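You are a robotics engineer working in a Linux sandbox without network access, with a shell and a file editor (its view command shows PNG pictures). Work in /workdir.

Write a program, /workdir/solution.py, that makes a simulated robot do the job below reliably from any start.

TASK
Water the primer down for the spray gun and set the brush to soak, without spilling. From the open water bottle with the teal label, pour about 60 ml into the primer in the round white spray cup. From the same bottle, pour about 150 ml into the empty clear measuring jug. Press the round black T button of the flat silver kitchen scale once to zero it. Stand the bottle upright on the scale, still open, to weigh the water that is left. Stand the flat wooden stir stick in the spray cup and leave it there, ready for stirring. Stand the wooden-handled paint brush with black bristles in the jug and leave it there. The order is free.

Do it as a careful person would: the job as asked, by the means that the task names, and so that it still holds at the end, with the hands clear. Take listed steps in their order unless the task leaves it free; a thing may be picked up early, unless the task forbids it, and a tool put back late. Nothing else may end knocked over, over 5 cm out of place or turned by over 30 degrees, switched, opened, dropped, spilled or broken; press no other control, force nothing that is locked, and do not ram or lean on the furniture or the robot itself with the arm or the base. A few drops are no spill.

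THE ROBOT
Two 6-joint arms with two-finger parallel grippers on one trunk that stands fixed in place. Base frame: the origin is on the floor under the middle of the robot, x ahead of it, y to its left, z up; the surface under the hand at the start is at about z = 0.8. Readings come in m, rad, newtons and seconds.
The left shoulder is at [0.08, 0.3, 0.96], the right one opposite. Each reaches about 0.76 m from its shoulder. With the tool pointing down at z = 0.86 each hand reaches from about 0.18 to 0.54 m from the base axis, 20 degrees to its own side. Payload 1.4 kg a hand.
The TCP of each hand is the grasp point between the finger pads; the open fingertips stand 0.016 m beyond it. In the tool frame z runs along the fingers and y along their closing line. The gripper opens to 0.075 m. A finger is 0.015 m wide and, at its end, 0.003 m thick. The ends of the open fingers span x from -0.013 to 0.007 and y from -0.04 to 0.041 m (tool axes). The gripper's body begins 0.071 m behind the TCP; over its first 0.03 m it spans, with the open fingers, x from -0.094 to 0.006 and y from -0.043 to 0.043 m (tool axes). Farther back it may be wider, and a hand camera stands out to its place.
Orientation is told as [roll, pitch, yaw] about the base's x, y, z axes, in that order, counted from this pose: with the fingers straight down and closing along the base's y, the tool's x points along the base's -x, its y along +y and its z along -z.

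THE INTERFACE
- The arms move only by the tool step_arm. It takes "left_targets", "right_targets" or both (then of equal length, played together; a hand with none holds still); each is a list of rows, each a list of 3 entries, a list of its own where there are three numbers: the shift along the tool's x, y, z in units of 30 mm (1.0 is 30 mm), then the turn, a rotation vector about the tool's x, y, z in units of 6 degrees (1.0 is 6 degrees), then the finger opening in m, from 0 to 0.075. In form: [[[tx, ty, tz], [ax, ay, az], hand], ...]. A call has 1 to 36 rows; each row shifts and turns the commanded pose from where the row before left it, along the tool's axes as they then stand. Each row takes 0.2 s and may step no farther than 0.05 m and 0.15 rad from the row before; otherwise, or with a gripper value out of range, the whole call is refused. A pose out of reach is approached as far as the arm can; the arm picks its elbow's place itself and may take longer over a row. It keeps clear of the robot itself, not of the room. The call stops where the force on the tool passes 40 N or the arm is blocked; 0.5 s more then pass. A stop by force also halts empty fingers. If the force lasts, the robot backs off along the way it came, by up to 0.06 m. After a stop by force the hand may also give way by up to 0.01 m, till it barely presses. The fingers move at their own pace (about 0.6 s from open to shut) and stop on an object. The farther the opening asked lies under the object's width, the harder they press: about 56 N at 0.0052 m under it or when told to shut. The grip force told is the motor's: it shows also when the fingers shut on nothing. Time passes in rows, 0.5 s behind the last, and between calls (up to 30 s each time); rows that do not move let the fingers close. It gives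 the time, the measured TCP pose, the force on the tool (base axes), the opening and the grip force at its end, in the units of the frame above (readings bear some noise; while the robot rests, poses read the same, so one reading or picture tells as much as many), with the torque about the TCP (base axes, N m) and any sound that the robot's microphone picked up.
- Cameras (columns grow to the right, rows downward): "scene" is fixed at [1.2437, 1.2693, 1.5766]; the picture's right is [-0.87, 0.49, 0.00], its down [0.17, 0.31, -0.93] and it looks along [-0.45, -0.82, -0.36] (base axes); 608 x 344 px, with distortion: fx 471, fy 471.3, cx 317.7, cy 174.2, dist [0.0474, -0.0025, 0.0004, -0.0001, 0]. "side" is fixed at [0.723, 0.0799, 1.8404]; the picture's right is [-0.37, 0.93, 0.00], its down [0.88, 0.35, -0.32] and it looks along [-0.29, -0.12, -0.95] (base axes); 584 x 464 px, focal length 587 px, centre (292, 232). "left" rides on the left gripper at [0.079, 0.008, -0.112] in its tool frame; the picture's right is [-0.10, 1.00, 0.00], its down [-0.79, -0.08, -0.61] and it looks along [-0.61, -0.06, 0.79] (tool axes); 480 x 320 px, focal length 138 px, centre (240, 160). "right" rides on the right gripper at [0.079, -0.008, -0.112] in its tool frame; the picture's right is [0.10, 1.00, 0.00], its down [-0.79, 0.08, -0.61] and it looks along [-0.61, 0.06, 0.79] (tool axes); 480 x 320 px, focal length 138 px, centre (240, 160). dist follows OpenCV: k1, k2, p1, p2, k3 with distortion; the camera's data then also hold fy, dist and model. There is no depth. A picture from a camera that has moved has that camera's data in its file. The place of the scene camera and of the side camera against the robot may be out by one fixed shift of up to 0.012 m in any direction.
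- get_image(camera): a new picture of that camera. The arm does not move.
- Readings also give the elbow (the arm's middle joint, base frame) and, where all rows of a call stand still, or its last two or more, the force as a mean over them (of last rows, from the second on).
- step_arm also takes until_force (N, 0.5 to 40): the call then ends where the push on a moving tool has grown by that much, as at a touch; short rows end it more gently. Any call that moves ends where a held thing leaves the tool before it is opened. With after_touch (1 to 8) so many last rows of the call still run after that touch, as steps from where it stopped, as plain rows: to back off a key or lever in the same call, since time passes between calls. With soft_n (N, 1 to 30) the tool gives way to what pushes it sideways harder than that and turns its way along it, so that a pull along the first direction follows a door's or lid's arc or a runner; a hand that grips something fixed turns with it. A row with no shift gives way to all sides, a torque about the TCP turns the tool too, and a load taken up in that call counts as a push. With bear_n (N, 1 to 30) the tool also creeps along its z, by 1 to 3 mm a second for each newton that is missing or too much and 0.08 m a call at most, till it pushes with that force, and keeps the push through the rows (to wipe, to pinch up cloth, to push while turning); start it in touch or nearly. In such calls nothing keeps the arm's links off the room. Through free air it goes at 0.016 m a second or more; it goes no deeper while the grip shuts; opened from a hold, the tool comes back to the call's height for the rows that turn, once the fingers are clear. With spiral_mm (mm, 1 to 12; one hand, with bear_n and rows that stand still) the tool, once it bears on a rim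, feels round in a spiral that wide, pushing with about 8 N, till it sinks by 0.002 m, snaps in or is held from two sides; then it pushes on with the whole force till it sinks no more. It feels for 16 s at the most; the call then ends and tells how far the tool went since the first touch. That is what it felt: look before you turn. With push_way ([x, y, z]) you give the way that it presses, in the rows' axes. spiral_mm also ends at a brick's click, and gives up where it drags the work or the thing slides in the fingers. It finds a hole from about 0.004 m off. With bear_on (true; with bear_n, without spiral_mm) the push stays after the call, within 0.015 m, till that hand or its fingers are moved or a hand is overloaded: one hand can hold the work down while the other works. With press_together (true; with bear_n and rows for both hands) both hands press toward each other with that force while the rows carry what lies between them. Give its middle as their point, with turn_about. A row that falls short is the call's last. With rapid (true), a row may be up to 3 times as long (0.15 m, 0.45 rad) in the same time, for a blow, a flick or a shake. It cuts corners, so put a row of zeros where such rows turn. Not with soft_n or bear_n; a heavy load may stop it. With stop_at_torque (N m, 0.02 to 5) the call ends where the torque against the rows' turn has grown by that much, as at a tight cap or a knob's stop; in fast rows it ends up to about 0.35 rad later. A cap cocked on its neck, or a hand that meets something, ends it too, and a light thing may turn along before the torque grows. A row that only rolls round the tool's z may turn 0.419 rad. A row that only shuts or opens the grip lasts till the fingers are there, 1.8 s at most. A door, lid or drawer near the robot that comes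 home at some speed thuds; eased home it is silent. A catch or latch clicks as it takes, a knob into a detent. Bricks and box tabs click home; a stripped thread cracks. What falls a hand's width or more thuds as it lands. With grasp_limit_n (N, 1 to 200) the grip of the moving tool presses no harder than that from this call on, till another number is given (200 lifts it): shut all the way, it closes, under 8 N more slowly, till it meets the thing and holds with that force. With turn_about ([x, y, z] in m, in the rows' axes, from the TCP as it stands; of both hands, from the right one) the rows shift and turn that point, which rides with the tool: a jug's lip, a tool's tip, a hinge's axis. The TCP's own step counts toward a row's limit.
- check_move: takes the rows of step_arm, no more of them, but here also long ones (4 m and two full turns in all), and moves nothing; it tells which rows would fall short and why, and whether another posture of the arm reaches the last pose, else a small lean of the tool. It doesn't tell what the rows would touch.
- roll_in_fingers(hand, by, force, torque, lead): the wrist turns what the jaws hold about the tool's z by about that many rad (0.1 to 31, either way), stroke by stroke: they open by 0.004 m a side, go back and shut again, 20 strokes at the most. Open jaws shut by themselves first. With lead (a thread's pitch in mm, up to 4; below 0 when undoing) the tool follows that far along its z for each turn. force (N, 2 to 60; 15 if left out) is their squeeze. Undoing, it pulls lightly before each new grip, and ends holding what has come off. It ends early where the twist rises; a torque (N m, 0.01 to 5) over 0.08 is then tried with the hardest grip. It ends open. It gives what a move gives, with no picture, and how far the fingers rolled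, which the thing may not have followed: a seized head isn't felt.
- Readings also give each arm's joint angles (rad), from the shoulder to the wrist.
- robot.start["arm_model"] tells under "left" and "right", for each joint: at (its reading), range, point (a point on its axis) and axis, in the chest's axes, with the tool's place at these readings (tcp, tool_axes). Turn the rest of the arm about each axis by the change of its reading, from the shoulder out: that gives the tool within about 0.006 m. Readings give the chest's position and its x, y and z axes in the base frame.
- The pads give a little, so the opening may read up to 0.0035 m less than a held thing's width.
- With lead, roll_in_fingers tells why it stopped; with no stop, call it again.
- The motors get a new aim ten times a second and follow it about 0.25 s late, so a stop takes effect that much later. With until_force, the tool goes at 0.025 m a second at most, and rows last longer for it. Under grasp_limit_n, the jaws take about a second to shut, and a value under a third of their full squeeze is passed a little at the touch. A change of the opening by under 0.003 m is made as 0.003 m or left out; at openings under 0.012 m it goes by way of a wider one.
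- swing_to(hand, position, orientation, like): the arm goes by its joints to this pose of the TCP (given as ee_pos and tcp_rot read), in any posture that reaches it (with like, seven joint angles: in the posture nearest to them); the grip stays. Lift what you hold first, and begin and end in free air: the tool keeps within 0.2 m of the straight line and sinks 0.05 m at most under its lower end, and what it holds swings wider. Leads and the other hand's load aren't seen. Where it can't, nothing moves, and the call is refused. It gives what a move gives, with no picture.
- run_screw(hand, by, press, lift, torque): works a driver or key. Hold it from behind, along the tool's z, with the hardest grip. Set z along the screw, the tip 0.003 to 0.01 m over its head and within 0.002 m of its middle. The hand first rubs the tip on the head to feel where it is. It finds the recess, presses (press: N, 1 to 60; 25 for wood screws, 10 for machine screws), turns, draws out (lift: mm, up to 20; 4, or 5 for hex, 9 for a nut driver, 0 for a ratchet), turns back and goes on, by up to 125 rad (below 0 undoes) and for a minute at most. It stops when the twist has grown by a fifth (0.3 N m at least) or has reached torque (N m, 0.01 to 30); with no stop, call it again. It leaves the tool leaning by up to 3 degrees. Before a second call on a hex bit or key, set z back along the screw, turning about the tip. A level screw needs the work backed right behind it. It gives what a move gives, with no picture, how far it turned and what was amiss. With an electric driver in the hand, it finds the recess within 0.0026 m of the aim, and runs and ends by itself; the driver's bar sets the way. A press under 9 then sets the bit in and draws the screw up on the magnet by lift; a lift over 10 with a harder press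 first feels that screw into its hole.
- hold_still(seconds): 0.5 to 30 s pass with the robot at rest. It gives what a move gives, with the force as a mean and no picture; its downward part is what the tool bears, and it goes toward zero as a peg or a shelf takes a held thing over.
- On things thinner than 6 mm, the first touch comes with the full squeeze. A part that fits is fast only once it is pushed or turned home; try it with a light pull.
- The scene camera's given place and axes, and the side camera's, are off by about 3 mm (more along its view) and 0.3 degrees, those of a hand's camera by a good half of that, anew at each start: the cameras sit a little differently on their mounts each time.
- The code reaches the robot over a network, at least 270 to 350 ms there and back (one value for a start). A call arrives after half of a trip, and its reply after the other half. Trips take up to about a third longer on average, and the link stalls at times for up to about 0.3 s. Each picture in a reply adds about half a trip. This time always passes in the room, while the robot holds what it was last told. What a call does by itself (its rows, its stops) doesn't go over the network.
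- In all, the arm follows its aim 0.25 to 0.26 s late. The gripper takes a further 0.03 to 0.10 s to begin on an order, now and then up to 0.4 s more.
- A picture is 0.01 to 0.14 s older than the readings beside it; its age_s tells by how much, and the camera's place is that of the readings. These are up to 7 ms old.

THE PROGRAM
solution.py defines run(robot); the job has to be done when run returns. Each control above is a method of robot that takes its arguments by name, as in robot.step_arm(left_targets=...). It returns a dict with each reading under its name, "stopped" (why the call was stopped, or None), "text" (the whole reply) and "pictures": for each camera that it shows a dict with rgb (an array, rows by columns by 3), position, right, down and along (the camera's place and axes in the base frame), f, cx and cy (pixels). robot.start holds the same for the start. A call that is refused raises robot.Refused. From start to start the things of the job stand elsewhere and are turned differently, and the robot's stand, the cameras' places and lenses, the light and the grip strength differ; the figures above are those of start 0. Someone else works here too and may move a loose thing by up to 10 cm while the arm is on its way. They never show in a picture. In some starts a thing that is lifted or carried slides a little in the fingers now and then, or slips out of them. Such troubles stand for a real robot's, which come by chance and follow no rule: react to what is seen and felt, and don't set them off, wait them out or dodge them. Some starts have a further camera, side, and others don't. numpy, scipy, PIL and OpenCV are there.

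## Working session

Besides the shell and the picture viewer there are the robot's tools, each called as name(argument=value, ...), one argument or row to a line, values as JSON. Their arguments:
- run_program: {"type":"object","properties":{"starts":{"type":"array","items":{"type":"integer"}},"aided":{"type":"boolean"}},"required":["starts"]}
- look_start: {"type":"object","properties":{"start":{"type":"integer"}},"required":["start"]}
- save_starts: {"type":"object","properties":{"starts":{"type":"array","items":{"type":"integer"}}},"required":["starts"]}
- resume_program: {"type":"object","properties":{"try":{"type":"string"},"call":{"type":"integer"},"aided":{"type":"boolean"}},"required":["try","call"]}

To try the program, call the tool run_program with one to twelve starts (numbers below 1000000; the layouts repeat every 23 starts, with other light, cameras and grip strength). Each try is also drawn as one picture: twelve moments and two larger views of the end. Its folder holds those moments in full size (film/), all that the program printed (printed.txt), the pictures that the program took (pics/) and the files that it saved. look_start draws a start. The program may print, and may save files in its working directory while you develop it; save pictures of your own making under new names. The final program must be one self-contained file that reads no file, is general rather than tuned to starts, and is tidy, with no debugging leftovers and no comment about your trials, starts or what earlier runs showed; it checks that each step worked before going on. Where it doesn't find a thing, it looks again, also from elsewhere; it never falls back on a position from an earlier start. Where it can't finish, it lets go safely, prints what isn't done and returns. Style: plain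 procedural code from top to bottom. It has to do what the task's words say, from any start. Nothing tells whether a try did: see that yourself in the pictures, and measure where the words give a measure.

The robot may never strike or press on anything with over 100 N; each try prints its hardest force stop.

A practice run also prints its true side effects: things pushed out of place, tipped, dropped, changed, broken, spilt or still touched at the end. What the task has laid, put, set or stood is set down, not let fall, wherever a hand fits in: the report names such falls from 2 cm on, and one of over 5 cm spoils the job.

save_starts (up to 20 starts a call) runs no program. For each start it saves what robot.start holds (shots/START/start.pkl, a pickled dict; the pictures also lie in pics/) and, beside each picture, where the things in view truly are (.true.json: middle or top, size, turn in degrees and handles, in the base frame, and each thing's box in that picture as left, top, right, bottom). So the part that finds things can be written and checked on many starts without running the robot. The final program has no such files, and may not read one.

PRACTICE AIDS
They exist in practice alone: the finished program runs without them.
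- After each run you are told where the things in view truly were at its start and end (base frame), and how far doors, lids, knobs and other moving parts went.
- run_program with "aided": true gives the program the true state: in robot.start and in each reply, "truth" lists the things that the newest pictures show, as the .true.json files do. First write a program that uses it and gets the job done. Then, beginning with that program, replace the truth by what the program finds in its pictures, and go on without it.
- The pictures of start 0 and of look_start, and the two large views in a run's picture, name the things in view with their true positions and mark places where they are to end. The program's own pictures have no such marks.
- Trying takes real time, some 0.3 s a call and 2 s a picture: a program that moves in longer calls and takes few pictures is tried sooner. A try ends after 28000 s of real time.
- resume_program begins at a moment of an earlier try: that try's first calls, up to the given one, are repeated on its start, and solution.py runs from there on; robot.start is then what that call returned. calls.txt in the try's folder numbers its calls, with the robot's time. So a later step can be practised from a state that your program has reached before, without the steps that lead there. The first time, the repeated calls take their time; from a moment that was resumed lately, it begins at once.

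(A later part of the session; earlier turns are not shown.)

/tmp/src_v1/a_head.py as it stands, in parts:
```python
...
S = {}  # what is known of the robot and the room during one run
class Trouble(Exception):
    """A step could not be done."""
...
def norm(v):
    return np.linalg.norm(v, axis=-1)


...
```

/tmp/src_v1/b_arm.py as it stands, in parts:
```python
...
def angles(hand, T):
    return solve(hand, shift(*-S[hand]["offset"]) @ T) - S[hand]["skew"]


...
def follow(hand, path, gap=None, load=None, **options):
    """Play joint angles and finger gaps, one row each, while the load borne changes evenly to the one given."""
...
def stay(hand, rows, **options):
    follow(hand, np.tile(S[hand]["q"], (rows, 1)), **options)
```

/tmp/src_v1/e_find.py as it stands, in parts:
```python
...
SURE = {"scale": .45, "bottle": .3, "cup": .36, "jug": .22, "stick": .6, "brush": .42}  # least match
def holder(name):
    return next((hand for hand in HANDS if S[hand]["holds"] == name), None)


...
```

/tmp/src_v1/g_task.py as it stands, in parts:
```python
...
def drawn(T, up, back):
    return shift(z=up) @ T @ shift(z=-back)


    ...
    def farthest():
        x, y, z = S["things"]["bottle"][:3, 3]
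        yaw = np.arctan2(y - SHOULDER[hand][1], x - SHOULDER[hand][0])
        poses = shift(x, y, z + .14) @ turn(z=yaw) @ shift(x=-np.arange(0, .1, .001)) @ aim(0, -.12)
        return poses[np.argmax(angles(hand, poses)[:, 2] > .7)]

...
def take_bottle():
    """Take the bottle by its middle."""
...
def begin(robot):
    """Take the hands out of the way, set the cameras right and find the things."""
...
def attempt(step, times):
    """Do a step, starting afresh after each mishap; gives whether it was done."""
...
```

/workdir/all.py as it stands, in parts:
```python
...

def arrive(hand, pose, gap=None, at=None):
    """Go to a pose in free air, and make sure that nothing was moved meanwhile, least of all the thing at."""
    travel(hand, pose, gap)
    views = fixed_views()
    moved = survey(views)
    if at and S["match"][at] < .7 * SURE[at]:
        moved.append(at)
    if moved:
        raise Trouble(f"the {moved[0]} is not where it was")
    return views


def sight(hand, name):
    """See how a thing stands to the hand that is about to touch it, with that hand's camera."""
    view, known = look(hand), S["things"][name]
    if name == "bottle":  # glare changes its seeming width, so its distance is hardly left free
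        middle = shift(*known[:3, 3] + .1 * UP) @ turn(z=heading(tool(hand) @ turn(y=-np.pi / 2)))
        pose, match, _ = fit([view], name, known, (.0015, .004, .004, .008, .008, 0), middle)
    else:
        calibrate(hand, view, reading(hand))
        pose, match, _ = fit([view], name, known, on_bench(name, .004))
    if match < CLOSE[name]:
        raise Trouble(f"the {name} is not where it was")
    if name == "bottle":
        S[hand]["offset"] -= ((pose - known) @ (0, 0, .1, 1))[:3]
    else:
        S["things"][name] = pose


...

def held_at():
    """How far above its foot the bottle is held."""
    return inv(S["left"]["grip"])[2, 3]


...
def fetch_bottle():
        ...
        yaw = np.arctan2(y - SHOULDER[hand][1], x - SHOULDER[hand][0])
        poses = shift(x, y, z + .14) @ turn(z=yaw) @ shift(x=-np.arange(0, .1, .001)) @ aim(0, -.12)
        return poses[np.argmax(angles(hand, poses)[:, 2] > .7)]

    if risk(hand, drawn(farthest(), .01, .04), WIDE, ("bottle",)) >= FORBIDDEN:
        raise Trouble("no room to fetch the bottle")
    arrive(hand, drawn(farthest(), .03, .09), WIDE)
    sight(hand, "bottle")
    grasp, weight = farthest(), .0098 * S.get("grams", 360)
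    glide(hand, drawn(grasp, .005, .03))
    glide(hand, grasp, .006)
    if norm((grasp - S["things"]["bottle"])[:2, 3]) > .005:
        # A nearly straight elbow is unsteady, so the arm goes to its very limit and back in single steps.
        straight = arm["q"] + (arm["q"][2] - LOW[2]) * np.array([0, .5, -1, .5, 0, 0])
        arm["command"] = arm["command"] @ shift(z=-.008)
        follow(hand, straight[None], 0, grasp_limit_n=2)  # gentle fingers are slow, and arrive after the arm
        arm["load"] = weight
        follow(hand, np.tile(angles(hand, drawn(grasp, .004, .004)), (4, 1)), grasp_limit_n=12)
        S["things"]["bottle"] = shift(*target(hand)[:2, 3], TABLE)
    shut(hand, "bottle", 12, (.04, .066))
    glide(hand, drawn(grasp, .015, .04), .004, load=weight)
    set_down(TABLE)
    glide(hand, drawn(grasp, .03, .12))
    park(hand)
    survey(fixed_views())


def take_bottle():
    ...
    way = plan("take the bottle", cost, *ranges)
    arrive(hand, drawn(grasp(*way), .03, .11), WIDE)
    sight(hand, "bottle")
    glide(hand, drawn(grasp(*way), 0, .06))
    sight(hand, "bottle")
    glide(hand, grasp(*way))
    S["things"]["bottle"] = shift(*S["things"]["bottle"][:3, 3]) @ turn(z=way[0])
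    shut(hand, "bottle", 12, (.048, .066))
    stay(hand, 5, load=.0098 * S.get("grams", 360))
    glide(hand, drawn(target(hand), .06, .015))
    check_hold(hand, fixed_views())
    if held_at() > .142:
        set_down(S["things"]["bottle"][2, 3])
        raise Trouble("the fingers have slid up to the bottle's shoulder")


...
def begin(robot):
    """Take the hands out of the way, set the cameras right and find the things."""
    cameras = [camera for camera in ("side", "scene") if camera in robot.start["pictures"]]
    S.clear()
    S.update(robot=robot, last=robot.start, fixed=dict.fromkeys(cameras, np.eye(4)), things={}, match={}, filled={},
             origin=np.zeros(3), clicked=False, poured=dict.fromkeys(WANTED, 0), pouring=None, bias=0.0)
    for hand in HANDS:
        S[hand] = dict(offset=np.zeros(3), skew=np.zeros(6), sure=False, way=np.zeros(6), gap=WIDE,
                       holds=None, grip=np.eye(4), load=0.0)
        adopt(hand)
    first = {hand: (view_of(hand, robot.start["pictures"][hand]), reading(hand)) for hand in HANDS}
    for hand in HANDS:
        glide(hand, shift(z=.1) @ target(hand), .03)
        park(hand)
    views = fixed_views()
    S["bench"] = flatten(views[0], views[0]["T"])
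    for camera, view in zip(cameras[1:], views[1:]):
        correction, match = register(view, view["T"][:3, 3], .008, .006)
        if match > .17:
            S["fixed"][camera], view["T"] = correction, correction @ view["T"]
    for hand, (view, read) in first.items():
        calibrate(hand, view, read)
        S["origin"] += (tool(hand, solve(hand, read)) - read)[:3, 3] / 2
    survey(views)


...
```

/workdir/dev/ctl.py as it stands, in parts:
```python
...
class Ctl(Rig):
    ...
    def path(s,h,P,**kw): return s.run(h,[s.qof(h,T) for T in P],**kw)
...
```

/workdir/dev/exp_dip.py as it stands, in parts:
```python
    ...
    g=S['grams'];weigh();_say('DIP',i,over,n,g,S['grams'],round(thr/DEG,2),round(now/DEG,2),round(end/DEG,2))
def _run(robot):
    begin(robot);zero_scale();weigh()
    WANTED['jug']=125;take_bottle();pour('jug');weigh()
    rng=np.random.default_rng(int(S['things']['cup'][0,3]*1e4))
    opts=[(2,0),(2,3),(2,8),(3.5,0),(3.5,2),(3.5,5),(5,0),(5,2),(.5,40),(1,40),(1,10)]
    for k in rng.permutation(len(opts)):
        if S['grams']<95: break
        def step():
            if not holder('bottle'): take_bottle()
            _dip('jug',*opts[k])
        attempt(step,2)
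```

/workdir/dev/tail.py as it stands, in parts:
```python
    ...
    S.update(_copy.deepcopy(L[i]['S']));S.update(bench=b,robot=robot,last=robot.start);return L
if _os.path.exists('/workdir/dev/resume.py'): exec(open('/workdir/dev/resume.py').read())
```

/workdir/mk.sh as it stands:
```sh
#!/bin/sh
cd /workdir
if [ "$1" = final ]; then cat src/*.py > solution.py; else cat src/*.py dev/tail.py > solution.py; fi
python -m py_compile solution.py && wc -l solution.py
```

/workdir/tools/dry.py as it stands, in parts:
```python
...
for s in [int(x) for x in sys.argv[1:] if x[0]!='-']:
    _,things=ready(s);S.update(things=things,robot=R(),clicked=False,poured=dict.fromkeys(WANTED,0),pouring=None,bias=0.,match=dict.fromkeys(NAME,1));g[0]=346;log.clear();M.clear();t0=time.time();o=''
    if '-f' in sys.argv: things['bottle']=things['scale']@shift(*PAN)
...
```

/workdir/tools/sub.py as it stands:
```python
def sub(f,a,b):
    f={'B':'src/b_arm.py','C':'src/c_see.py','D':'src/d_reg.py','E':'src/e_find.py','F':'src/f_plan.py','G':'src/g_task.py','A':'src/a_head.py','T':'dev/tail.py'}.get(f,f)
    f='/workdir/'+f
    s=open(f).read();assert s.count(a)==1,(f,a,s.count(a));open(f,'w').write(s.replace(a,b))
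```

```bash
cd /workdir; grep -A200 -m1 '> fetch' runs/037_start4613/out.txt | grep -v '^ *plan\|^ *fit\|> park\|> recover\|> take_b' | sed 's/^ *//; s/ F \[.*//; s/\] \[[^]]*\] op/] op/' | cut -c1-120 | grep -v 'n=2[0-9] \|n=1[1-9] at .0.[23]' | head -42
```

```text
> fetch_bottle #18 t=47.9 real=87
survey sca 0.59/92>0.67 bot 0.68/228 cup 0.49/66 jug 0.46/150 sti 0.91/92 bru 0.56/97 
l #22 n=9 at [0.768 0.185 0.941] err [1 1 0] op 0.0749 0.0
l #23 n=10 at [0.798 0.181 0.94 ] err [1 1 3] op 0.0749 0.0
! 24 ['left hand out of reach, approached as far as the arm can: row 1 (row 1: the arm is stretched; short by 0.01 m and
l #24 n=1 at [0.811 0.178 0.937] err [ -7   2 -70] op 0.0593 1.1
l #25 n=4 at [0.794 0.181 0.944] err [-3  3 85] op 0.0277 0.1
l #26 n=1 at [0.794 0.181 0.944] err [-2  3 71] op 0.0125 0.0
l #27 n=3 at [0.794 0.181 0.944] err [-1  2 73] op 0.0 39.7
l #28 n=1 at [0.794 0.181 0.944] err [-1  2 73] op 0.0 40.1
TROUBLE the fingers missed the bottle
TROUBLE the fingers missed the bottle
survey sca 0.64/123>0.65 bot 0.67/228>0.67 cup 0.45/114>0.45 jug 0.45/166>0.45 sti 0.87/133>0.87 bru 0.56/99>0.56 
> fetch_bottle #34 t=84.0 real=152
survey sca 0.70/87 bot 0.66/228 cup 0.49/62 jug 0.46/142 sti 0.95/99 bru 0.73/66 
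l #38 n=9 at [0.767 0.188 0.941] err [ 1 -1 64] op 0.0749 0.1
l #39 n=10 at [0.797 0.184 0.94 ] err [ 0 -1 66] op 0.0749 0.0
! 40 ['left hand out of reach, approached as far as the arm can: row 1 (row 1: the arm is stretched; short by 0.012 m an
l #40 n=1 at [0.811 0.181 0.937] err [ 0 -1 38] op 0.0589 0.2
l #41 n=4 at [0.793 0.184 0.944] err [-1 -1 72] op 0.0198 0.0
l #42 n=1 at [0.793 0.184 0.944] err [-1  1 72] op 0.0 14.3
l #43 n=3 at [0.793 0.184 0.944] err [-1  0 72] op 0.0 14.3
l #44 n=1 at [0.793 0.184 0.944] err [-1  0 72] op 0.0 14.5
TROUBLE the fingers missed the bottle
TROUBLE the fingers missed the bottle
survey sca 0.64/123>0.65 bot 0.67/228>0.67 cup 0.45/114>0.45 jug 0.45/166>0.45 sti 0.87/133>0.87 bru 0.56/99>0.56 
> fetch_bottle #50 t=126.3 real=196
survey sca 0.68/90 bot 0.66/228 cup 0.49/62 jug 0.47/144 sti 0.95/100 bru 0.74/64 
l #54 n=9 at [0.767 0.188 0.941] err [ 2 -1 63] op 0.0749 0.1
l #55 n=10 at [0.797 0.184 0.94 ] err [ 0 -3 66] op 0.0749 0.1
! 56 ['left hand out of reach, approached as far as the arm can: row 1 (row 1: the arm is stretched; short by 0.01 m and
TROUBLE the arm was stopped: stopped in row 1 (left hand): the arm was blocked; the commanded pose is now the measured o
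TROUBLE the arm was stopped: stopped in row 1 (left hand): the arm was blocked; the commanded pose is now the measured o
! 57 ['stops so far: 1']
! 58 ['stops so far: 1']
! 59 ['stops so far: 1']
survey sca 0.64/123>0.65 bot 0.67/228>0.67 cup 0.45/114>0.45 jug 0.45/166>0.45 sti 0.87/133>0.87 bru 0.56/99>0.56 
> fetch_bottle #62 t=164.5 real=245
! 62 ['stops so far: 1']
survey sca 0.70/88 bot 0.67/228 cup 0.50/62 jug 0.47/144 sti 0.95/100 bru 0.73/65 
! 66 ['stops so far: 1']
l #66 n=9 at [0.768 0.188 0.941] err [ 1 -2 62] op 0.0745 0.0
```

```bash
cd /workdir && python - <<'E'
import sys
sys.path.insert(0,'tools')
from sub import sub
sub('G','''        arm["load"] = weight
        follow(hand, np.tile(angles(hand, drawn(grasp, .004, .004)), (4, 1)), grasp_limit_n=12)''','''        follow(hand, np.tile(angles(hand, drawn(grasp, .008, .004)), (4, 1)), grasp_limit_n=12)''')
sub('G','''    grasp, weight = farthest(), .0098 * S.get("grams", 360)
''','''    grasp = farthest()
''')
sub('G','load=weight)','load=bottle_weight())')
sub('G','stay(hand, 5, load=.0098 * S.get("grams", 360))','stay(hand, 5, load=bottle_weight())')
sub('G','''def held_at():''','''def bottle_weight():
    return .0098 * S.get("grams", 360)


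def held_at():''')
sub('G','''def arrive(hand, pose''','''def doubt(name):
    """Stop because a thing is not seen at its place, unless it was still there after the last such stop."""
    place, before = S["things"][name][:3, 3], S["doubted"].get(name)
    if before is None or norm(place - before) > .01:
        S["doubted"][name] = place
        raise Trouble(f"the {name} is not seen where it was")


def arrive(hand, pose''')
sub('G','''    if at and S["match"][at] < .7 * SURE[at]:
        moved.append(at)
    if moved:
        raise Trouble(f"the {moved[0]} is not where it was")
''','''    if moved:
        raise Trouble(f"the {moved[0]} has been moved")
    if at and S["match"][at] < .7 * SURE[at]:
        doubt(at)
''')
sub('G','''        raise Trouble(f"the {name} is not where it was")
    if name == "bottle":
        S[hand]["offset"]''','''        doubt(name)
    elif name == "bottle":
        S[hand]["offset"]''')
sub('G','''filled={},
             origin=np.zeros(3), clicked''','''filled={},
             doubted={}, origin=np.zeros(3), clicked''')
open('dev/resume.py','w').write('''
def _run(robot):
    begin(robot)
    def step():
        if not holder('bottle'): take_bottle()
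    attempt(step,6)
''')
E
sed -i "s/S.update(things=things,robot=R(),/S.update(things=things,doubted={},robot=R(),/" tools/dry.py; ./mk.sh
```

```text
1581 solution.py
```

run_program(
  starts=[4613,4636,4659,4682,4705],
  aided=true,
)

```text
start 4613: the program ran to its end; ended at 313 s after 125 calls; force stops 0; side effects: water bottle is still touched; picture: runs/038_start4613/film.png
truly, at the start (base frame, m): kitchen scale tare button middle [0.454, 0.175, 0.819], slid to -0.0 (shut 0.0, open 0.002); water bottle middle [0.822, 0.172, 0.9], turned -114.0 degrees; spray cup middle [0.506, 0.047, 0.859], turned -87.0 degrees; measuring jug middle [0.599, -0.135, 0.873], turned -158.0 degrees; kitchen scale pan top [0.558, 0.23, 0.818], turned -90.0 degrees; stir stick middle [0.371, 0.025, 0.802], turned -86.0 degrees; paint brush middle [0.419, -0.265, 0.808], turned -180.0 degrees; water bottle cap middle [0.41, 0.27, 0.805], turned -90.0 degrees; kitchen scale middle [0.54, 0.23, 0.809], turned -90.0 degrees
truly, at the end (base frame, m): kitchen scale tare button middle [0.454, 0.175, 0.819], slid to -0.0 (shut 0.0, open 0.002); water bottle middle [0.725, 0.198, 0.953], turned -121.0 degrees; spray cup middle [0.506, 0.047, 0.859], turned -87.0 degrees; measuring jug middle [0.599, -0.135, 0.873], turned -158.0 degrees; kitchen scale pan top [0.558, 0.23, 0.818], turned -90.0 degrees; stir stick middle [0.371, 0.025, 0.802], turned -86.0 degrees; paint brush middle [0.419, -0.265, 0.808], turned -180.0 degrees; kitchen scale middle [0.54, 0.23, 0.809], turned -90.0 degrees; paint can key middle [0.934, 0.271, 0.803], turned -51.0 degrees; water bottle cap middle [0.41, 0.27, 0.805], turned -90.0 degrees; dust sheet middle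 [1.025, 0.0, 0.8], its own corners [[0.625, 0.62, 0.8], [0.625, -0.62, 0.8], [1.425, -0.62, 0.8], [1.425, 0.62, 0.8]], 100% lying open
truly, parts that move: kitchen scale tare button slides from 0 (shut) to 2 (open) mm: -0 at the start, -0 to -0 on the way, -0 at the end
Mishap: the fingers missed the bottle
Mishap: the fingers missed the bottle
Mishap: the fingers missed the bottle
Mishap: the fingers missed the bottle
Mishap: no room to take the bottle

start 4636: the program ran to its end; ended at 146 s after 61 calls; force stops 0; side effects: water bottle is still touched; picture: runs/038_start4636/film.png
truly, at the start (base frame, m): kitchen scale tare button middle [0.454, 0.175, 0.819], slid to -0.0 (shut 0.0, open 0.002); water bottle middle [0.822, 0.172, 0.9], turned -114.0 degrees; spray cup middle [0.506, 0.047, 0.859], turned -87.0 degrees; measuring jug middle [0.599, -0.135, 0.873], turned -158.0 degrees; kitchen scale pan top [0.558, 0.23, 0.818], turned -90.0 degrees; stir stick middle [0.371, 0.025, 0.802], turned -86.0 degrees; paint brush middle [0.419, -0.265, 0.808], turned -180.0 degrees; water bottle cap middle [0.41, 0.27, 0.805], turned -90.0 degrees; kitchen scale middle [0.54, 0.23, 0.809], turned -90.0 degrees
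truly, at the end (base frame, m): kitchen scale tare button middle [0.454, 0.175, 0.819], slid to -0.0 (shut 0.0, open 0.002); water bottle middle [0.736, 0.19, 0.953], turned -111.0 degrees; spray cup middle [0.506, 0.047, 0.859], turned -87.0 degrees; measuring jug middle [0.599, -0.135, 0.873], turned -158.0 degrees; kitchen scale pan top [0.558, 0.23, 0.818], turned -90.0 degrees; stir stick middle [0.371, 0.025, 0.802], turned -86.0 degrees; paint brush middle [0.419, -0.265, 0.808], turned -180.0 degrees; paint can key middle [0.934, 0.271, 0.803], turned -51.0 degrees; kitchen scale middle [0.54, 0.23, 0.809], turned -90.0 degrees; dust sheet middle [1.025, 0.0, 0.8], its own corners [[0.625, 0.62, 0.8], [0.625, -0.62, 0.8], [1.425, -0.62, 0.8], [1.425, 0.62, 0.8]], 100% lying open; water bottle cap middle [0.41, 0.27, 0.805], turned -90.0 degrees
truly, parts that move: kitchen scale tare button slides from 0 (shut) to 2 (open) mm: -0 at the start, -0 to -0 on the way, -0 at the end
Mishap: no room to take the bottle

start 4659: the program ran to its end; ended at 177 s after 74 calls; force stops 0; side effects: water bottle is still touched; picture: runs/038_start4659/film.png
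truly, at the start (base frame, m): kitchen scale tare button middle [0.454, 0.175, 0.819], slid to -0.0 (shut 0.0, open 0.002); water bottle middle [0.822, 0.172, 0.9], turned -114.0 degrees; spray cup middle [0.506, 0.047, 0.859], turned -87.0 degrees; measuring jug middle [0.599, -0.135, 0.873], turned -158.0 degrees; kitchen scale pan top [0.558, 0.23, 0.818], turned -90.0 degrees; stir stick middle [0.371, 0.025, 0.802], turned -86.0 degrees; paint brush middle [0.419, -0.265, 0.808], turned -180.0 degrees; water bottle cap middle [0.41, 0.27, 0.805], turned -90.0 degrees; kitchen scale middle [0.54, 0.23, 0.809], turned -90.0 degrees
truly, at the end (base frame, m): kitchen scale tare button middle [0.454, 0.175, 0.819], slid to -0.0 (shut 0.0, open 0.002); water bottle middle [0.745, 0.178, 0.95], turned -115.0 degrees; spray cup middle [0.506, 0.047, 0.859], turned -87.0 degrees; measuring jug middle [0.599, -0.135, 0.873], turned -158.0 degrees; kitchen scale pan top [0.558, 0.23, 0.818], turned -90.0 degrees; stir stick middle [0.371, 0.025, 0.802], turned -86.0 degrees; paint brush middle [0.419, -0.265, 0.808], turned -180.0 degrees; paint can key middle [0.934, 0.271, 0.803], turned -51.0 degrees; kitchen scale middle [0.54, 0.23, 0.809], turned -90.0 degrees; dust sheet middle [1.025, 0.0, 0.8], its own corners [[0.625, 0.62, 0.8], [0.625, -0.62, 0.8], [1.425, -0.62, 0.8], [1.425, 0.62, 0.8]], 100% lying open; water bottle cap middle [0.41, 0.27, 0.805], turned -90.0 degrees
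truly, parts that move: kitchen scale tare button slides from 0 (shut) to 2 (open) mm: -0 at the start, -0 to -0 on the way, -0 at the end
Mishap: the fingers missed the bottle
Mishap: the arm was stopped: stopped in row 9 (left hand): the held thing left the tool; the commanded pose is now the measured one

start 4682: the program ran to its end; ended at 98 s after 39 calls; force stops 0; side effects: water bottle is still touched; picture: runs/038_start4682/film.png
truly, at the start (base frame, m): kitchen scale tare button middle [0.454, 0.175, 0.819], slid to -0.0 (shut 0.0, open 0.002); water bottle middle [0.822, 0.172, 0.9], turned -114.0 degrees; spray cup middle [0.506, 0.047, 0.859], turned -87.0 degrees; measuring jug middle [0.599, -0.135, 0.873], turned -158.0 degrees; kitchen scale pan top [0.558, 0.23, 0.818], turned -90.0 degrees; stir stick middle [0.371, 0.025, 0.802], turned -86.0 degrees; paint brush middle [0.419, -0.265, 0.808], turned -180.0 degrees; water bottle cap middle [0.41, 0.27, 0.805], turned -90.0 degrees; kitchen scale middle [0.54, 0.23, 0.809], turned -90.0 degrees
truly, at the end (base frame, m): kitchen scale tare button middle [0.454, 0.175, 0.819], slid to -0.0 (shut 0.0, open 0.002); water bottle middle [0.768, 0.183, 0.958], turned -115.0 degrees; spray cup middle [0.506, 0.047, 0.859], turned -87.0 degrees; measuring jug middle [0.599, -0.135, 0.873], turned -158.0 degrees; kitchen scale pan top [0.558, 0.23, 0.818], turned -90.0 degrees; stir stick middle [0.371, 0.025, 0.802], turned -86.0 degrees; paint brush middle [0.419, -0.265, 0.808], turned -180.0 degrees; paint can key middle [0.934, 0.271, 0.803], turned -51.0 degrees; kitchen scale middle [0.54, 0.23, 0.809], turned -90.0 degrees; dust sheet middle [1.025,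 0.0, 0.8], its own corners [[0.625, 0.62, 0.8], [0.625, -0.62, 0.8], [1.425, -0.62, 0.8], [1.425, 0.62, 0.8]], 100% lying open; water bottle cap middle [0.41, 0.27, 0.805], turned -90.0 degrees
truly, parts that move: kitchen scale tare button slides from 0 (shut) to 2 (open) mm: -0 at the start, -0 to -0 on the way, -0 at the end
Mishap: the arm was stopped: stopped in row 15 (left hand): the held thing left the tool; the commanded pose is now the measured one

start 4705: the program ran to its end; ended at 180 s after 74 calls; force stops 0; side effects: water bottle is still touched; picture: runs/038_start4705/film.png
truly, at the start (base frame, m): kitchen scale tare button middle [0.454, 0.175, 0.819], slid to -0.0 (shut 0.0, open 0.002); water bottle middle [0.822, 0.172, 0.9], turned -114.0 degrees; spray cup middle [0.506, 0.047, 0.859], turned -87.0 degrees; measuring jug middle [0.599, -0.135, 0.873], turned -158.0 degrees; kitchen scale pan top [0.558, 0.23, 0.818], turned -90.0 degrees; stir stick middle [0.371, 0.025, 0.802], turned -86.0 degrees; paint brush middle [0.419, -0.265, 0.808], turned -180.0 degrees; water bottle cap middle [0.41, 0.27, 0.805], turned -90.0 degrees; kitchen scale middle [0.54, 0.23, 0.809], turned -90.0 degrees
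truly, at the end (base frame, m): water bottle middle [0.758, 0.166, 0.949], turned 162.0 degrees; spray cup middle [0.506, 0.047, 0.859], turned -87.0 degrees; measuring jug middle [0.599, -0.135, 0.873], turned -158.0 degrees; kitchen scale pan top [0.558, 0.23, 0.818], turned -90.0 degrees; stir stick middle [0.371, 0.025, 0.802], turned -86.0 degrees; paint brush middle [0.419, -0.265, 0.808], turned -180.0 degrees; kitchen scale middle [0.54, 0.23, 0.809], turned -90.0 degrees; paint can key middle [0.933, 0.27, 0.803], turned -51.0 degrees; dust sheet middle [1.025, 0.0, 0.8], its own corners [[0.625, 0.619, 0.8], [0.625, -0.62, 0.8], [1.425, -0.62, 0.8], [1.424, 0.619, 0.8]], 100% lying open; water bottle cap middle [0.41, 0.27, 0.805], turned -90.0 degrees
truly, parts that move: kitchen scale tare button slides from 0 (shut) to 2 (open) mm: -0 at the start, -0 to -0 on the way, -0 at the end; primer can bail turns from 127 (shut) to 0 (open) degrees: 127 at the start, 127 to 127 on the way, 127 at the end
Mishap: the fingers missed the bottle
```

```bash
cd /workdir && ls && ls dev runs | head -80 && cat mk.sh && wc -l src/*.py
```

```text
__pycache__
all.py
dev
mk.sh
pics
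runs
shots
solution.py
src
start0
tools
v
dev:
__pycache__
cam.py
ctl.py
exp_dip.py
kin.py
reg.py
resume.py
tail.py

runs:
003_start0
006_start3
007_start3
008_start1
008_start116
008_start24
008_start47
008_start70
008_start93
009_start11
010_start1
011_start0
011_start1
012_start0
013_start0
014_start0
015_start0
016_start0
016_start13
017_start13
017_start14
017_start20
017_start21
017_start22
017_start6
018_start13
019_start13
020_start2
020_start4
020_start5
020_start7
020_start8
021_start8
022_start2301
022_start2306
022_start2307
022_start2308
022_start2309
022_start2310
022_start2313
022_start2318
023_start2313
024_start2313
025_start2313
026_start2313
027_start2313
028_start2313
029_start2313
030_start13
030_start2313
030_start36
030_start59
031_start13
031_start36
031_start59
032_start36
032_start59
033_start13
033_start36
033_start59
034_start13
034_start2313
034_start36
034_start59
035_start13
035_start2313
035_start36
036_start13
036_start2313
#!/bin/sh
cd /workdir
if [ "$1" = final ]; then cat src/*.py > solution.py; else cat src/*.py dev/tail.py > solution.py; fi
python -m py_compile solution.py && wc -l solution.py
   77 src/a_head.py
  155 src/b_arm.py
  274 src/c_see.py
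   95 src/d_reg.py
  105 src/e_find.py
  156 src/f_plan.py
  630 src/g_task.py
 1492 total
```

```bash
cd /workdir && cat src/a_head.py src/b_arm.py
```

```text
"""Water the primer down, fill the jug, weigh the bottle, stand the stick and the brush.

The things are found by fitting their known outlines to the pictures. The kitchen scale
measures the pours: the bottle is weighed before and after each one, and topped up from below.
Poses are 4 x 4 matrices in the base frame; a thing's own frame has its origin under its middle.
"""
import cv2
import numpy as np
from scipy.ndimage import distance_transform_edt, gaussian_filter1d
from scipy.spatial.transform import Rotation

TABLE = 0.8
HANDS = ("left", "right")
DEG = np.pi / 180
UP = np.array([0, 0, 1.0])
S = {}  # what is known of the robot and the room during one run


class Trouble(Exception):
    """A step could not be done."""


# ---------------------------------------------------------------- poses

def stack(*parts):
    return np.stack(np.broadcast_arrays(*parts), -1).astype(float)


def shift(x=0.0, y=0.0, z=0.0):
    offset = stack(x, y, z)
    T = np.tile(np.eye(4), offset.shape[:-1] + (1, 1))
    T[..., :3, 3] = offset
    return T


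def turn(x=0.0, y=0.0, z=0.0):
    vector = stack(x, y, z)
    T = np.tile(np.eye(4), vector.shape[:-1] + (1, 1))
    T[..., :3, :3] = Rotation.from_rotvec(vector.reshape(-1, 3)).as_matrix().reshape(vector.shape + (3,))
    return T


def twist(d):
    """The pose for three shifts and a rotation vector."""
    d = np.moveaxis(np.asarray(d, float), -1, 0)
    return shift(*d[:3]) @ turn(*d[3:])


def untwist(T):
    return np.r_[T[:3, 3], Rotation.from_matrix(T[:3, :3]).as_rotvec()]


inv = np.linalg.inv


def norm(v):
    return np.linalg.norm(v, axis=-1)


def carry(T, points):
    """Points given in the frame T, in the frame that T is given in."""
    return np.asarray(points) @ np.swapaxes(T[..., :3, :3], -1, -2) + T[..., None, :3, 3]


def heading(T):
    return np.arctan2(T[1, 0], T[0, 0])


def aim(yaw, pitch):
    """The tool pointing towards yaw, pitch below the horizon, with its camera underneath."""
    return turn(z=yaw) @ turn(y=np.pi / 2 + np.asarray(pitch))


def between(A, B, parts):
    return A @ twist(np.multiply.outer(parts, untwist(inv(A) @ B)))




# ---------------------------------------------------------------- the arms

SHOULDER = {"left": (.06, .3, .96), "right": (.06, -.3, .96)}
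OFFSET, UPPER, FORE, WRIST, CROOK = .02, .264, .2522, .0738, .2402
HUB = np.array([-.0427, 0, -.167])  # where the last two axes cross, in the tool's frame
LOW = np.array([-2.5, -1.536, .24, -1.536, -1.536, -2.059])
HIGH = np.array([2.5, 2.059, 3.054, 1.536, 1.536, 2.059])
STIFFNESS = np.array([80, 78, 85, 10, 10, 10])  # N m per rad
FRICTION = np.array([4, 13, 10, 12, 6, 5]) / 1000  # how far each joint trails its command
DOWN = np.diag([-1.0, 1, -1, 1])
WIDE, TIP = .075, .016


def links(hand, q):
    """The frames of upper arm, forearm, wrist and tool at these joint angles."""
    pan, lift, elbow, bend, side, roll = np.moveaxis(q, -1, 0)
    upper = shift(*SHOULDER[hand]) @ turn(z=pan) @ shift(x=OFFSET) @ turn(y=lift)
    fore = upper @ shift(z=UPPER) @ turn(y=elbow - CROOK)
    wrist = fore @ shift(z=FORE) @ turn(y=bend + CROOK)
    return upper, fore, wrist, wrist @ shift(z=WRIST) @ turn(x=-side) @ turn(z=roll) @ shift(*-HUB)


def solve(hand, T):
    """The joint angles for a tool pose; beyond reach the elbow's falls below its range."""
    hub = T[..., :3, 3] + T[..., :3, :3] @ HUB - SHOULDER[hand]
    pan = np.arctan2(hub[..., 1], hub[..., 0])
    axes = turn(z=-pan) @ T
    slope = (np.arctan2(axes[..., 0, 2], axes[..., 2, 2]) + 1) % (2 * np.pi) - 1
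    axes = turn(y=-slope) @ axes
    out = np.hypot(hub[..., 0], hub[..., 1]) - OFFSET - WRIST * np.sin(slope)
    up = hub[..., 2] - WRIST * np.cos(slope)
    cosine = (out ** 2 + up ** 2 - UPPER ** 2 - FORE ** 2) / (2 * UPPER * FORE)
    elbow = np.arccos(np.clip(cosine, -1, 1))
    lift = np.arctan2(out, up) - np.arctan2(FORE * np.sin(elbow), UPPER + FORE * np.cos(elbow))
    return stack(pan, lift, elbow + CROOK - np.maximum(cosine - 1, 0), slope - lift - elbow - CROOK,
                 np.arctan2(axes[..., 1, 2], axes[..., 2, 2]), np.arctan2(-axes[..., 0, 1], axes[..., 0, 0]))


def reading(hand):
    T = shift(*S["last"][hand + "_ee_pos"])
    T[:3, :3] = Rotation.from_euler("xyz", S["last"][hand + "_tcp_rot"]).as_matrix()
    return T @ DOWN


def tool(hand, q=None):
    """Where the tool really is, now or at the motors' angles q, by what the cameras have shown."""
    q = solve(hand, reading(hand)) if q is None else q
    return shift(*S[hand]["offset"]) @ links(hand, q + S[hand]["skew"])[-1]


def target(hand):
    return tool(hand, S[hand]["q"])


def angles(hand, T):
    return solve(hand, shift(*-S[hand]["offset"]) @ T) - S[hand]["skew"]


def opening(hand):
    return S["last"][hand + "_opening"]


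def beads(start, end, radius, count):
    """A row of spheres, each as x, y, z and radius."""
    return np.c_[np.linspace(start, end, count), np.full(count, radius)]


def placed(T, spheres):
    centres = carry(T, spheres[:, :3])
    return np.concatenate([centres, np.broadcast_to(spheres[:, 3:], centres.shape[:-1] + (1,))], -1)


def gripper(gap):
    """Spheres that fill the fingers, their rack, the motor and the camera."""
    parts = [beads((-.043, 0, -.1), (-.043, 0, -.17), .031, 3), beads((0, 0, -.12), (.07, 0, -.12), .013, 4),
             beads((.084, -.008, -.12), (.084, .008, -.12), .018, 2)]
    for side in (-1, 0, 1):
        parts.append(beads((-.08, .03 * side, -.072), (-.008, .03 * side, -.072), .017, 4))
    for side in (-1, 1):
        corner = side * (gap / 2 + .023)
        parts.append(beads((-.085, corner, -.054), (.006, corner, -.054), .007, 4))
        for part, count in ((.04, 3), (.2, 3), (.4, 4), (.62, 4), (.88, 4)):
            radius = .003 + .011 * part
            y, z = side * (gap / 2 + radius), TIP - .071 * part
            parts.append(beads((-.012 - .088 * part + radius, y, z), (.008 - radius, y, z), radius, count))
    return np.vstack(parts)


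def body(hand, T, gap):
    """Spheres that fill an arm whose tool is at T."""
    upper, fore, wrist, _ = links(hand, solve(hand, T))
    return np.concatenate([
        placed(upper, beads((0, 0, 0), (0, 0, UPPER), .04, 6)),
        placed(fore, beads((-.055, 0, .02), (0, 0, FORE), .044, 6)),
        placed(wrist, beads((0, 0, WRIST), (-.075, 0, WRIST), .042, 3)),
        placed(T, gripper(gap))], -2)


def lead(hand, q):
    """How far the command has to be ahead of the joints, for their friction and the load's sag."""
    arm = S[hand]
    centre = arm["grip"] @ (0, 0, .07, 1)
    heights = links(hand, q + 1e-4 * np.eye(7)[:, :6])[-1][:, 2] @ centre
    return arm["way"] * FRICTION + (heights[:6] - heights[6]) / 1e-4 * arm["load"] / STIFFNESS


def adopt(hand):
    """Take the arm's command to be where it stands."""
    arm = S[hand]
    arm["q"] = solve(hand, reading(hand))
    arm["command"] = links(hand, arm["q"] + lead(hand, arm["q"]))[-1]


def follow(hand, path, gap=None, load=None, **options):
    """Play joint angles and finger gaps, one row each, while the load borne changes evenly to the one given."""
    arm, rows = S[hand], []
    if (path < LOW - .02).any() or (path > HIGH + .02).any():
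        raise Trouble("the arm cannot reach there")
    gaps = np.broadcast_to(arm["gap"] if gap is None else gap, len(path))
    loads = np.linspace(arm["load"], arm["load"] if load is None else load, len(path) + 1)[1:]
    for q, arm["gap"], arm["load"] in zip(path, gaps, loads):
        arm["way"] = np.clip(arm["way"] + np.clip((q - arm["q"]) / .003, -.7, .7), -1, 1)
        arm["q"] = q
        step = untwist(inv(arm["command"]) @ links(hand, np.clip(q + lead(hand, q), LOW + .003, HIGH - .003))[-1])
        count = int(max(norm(step[:3]) / .048, norm(step[3:]) / .145)) + 1
        step /= count
        arm["command"] = arm["command"] @ np.linalg.matrix_power(twist(step), count)
        rows += count * [[(step[:3] / .03).tolist(), (step[3:] / (6 * DEG)).tolist(), float(arm["gap"])]]
    for first in range(0, len(rows), 36):
        S["last"] = S["robot"].step_arm(**{hand + "_targets": rows[first:first + 36]}, **options)
        if S["last"]["stopped"]:
            if "left the tool" in S["last"]["stopped"]:
                arm.update(holds=None, load=0.0)
            adopt(hand)
            raise Trouble("the arm was stopped: " + S["last"]["stopped"])


def paced(hand, path, speed):
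    """Rows along a path of joint angles, easing in and out; speed is in metres per row."""
    steps = np.diff(links(hand, path)[-1], axis=0)
    run = np.r_[0, np.cumsum(np.maximum(norm(steps[:, :3, 3]), .3 * norm(steps[:, :3, :3]).max(1)) + 1e-9)]
    part = np.linspace(0, 1, int(1.5 * run[-1] / speed) + 4)[1:]
    return stack(*(np.interp(run[-1] * part ** 2 * (3 - 2 * part), run, joint) for joint in path.T))


def glide(hand, goal, speed=.015, **options):
    """Move the tool in a straight line."""
    line = between(target(hand), goal, np.linspace(0, 1, 20))
    follow(hand, paced(hand, angles(hand, line), speed), **options)


def stay(hand, rows, **options):
    follow(hand, np.tile(S[hand]["q"], (rows, 1)), **options)
```

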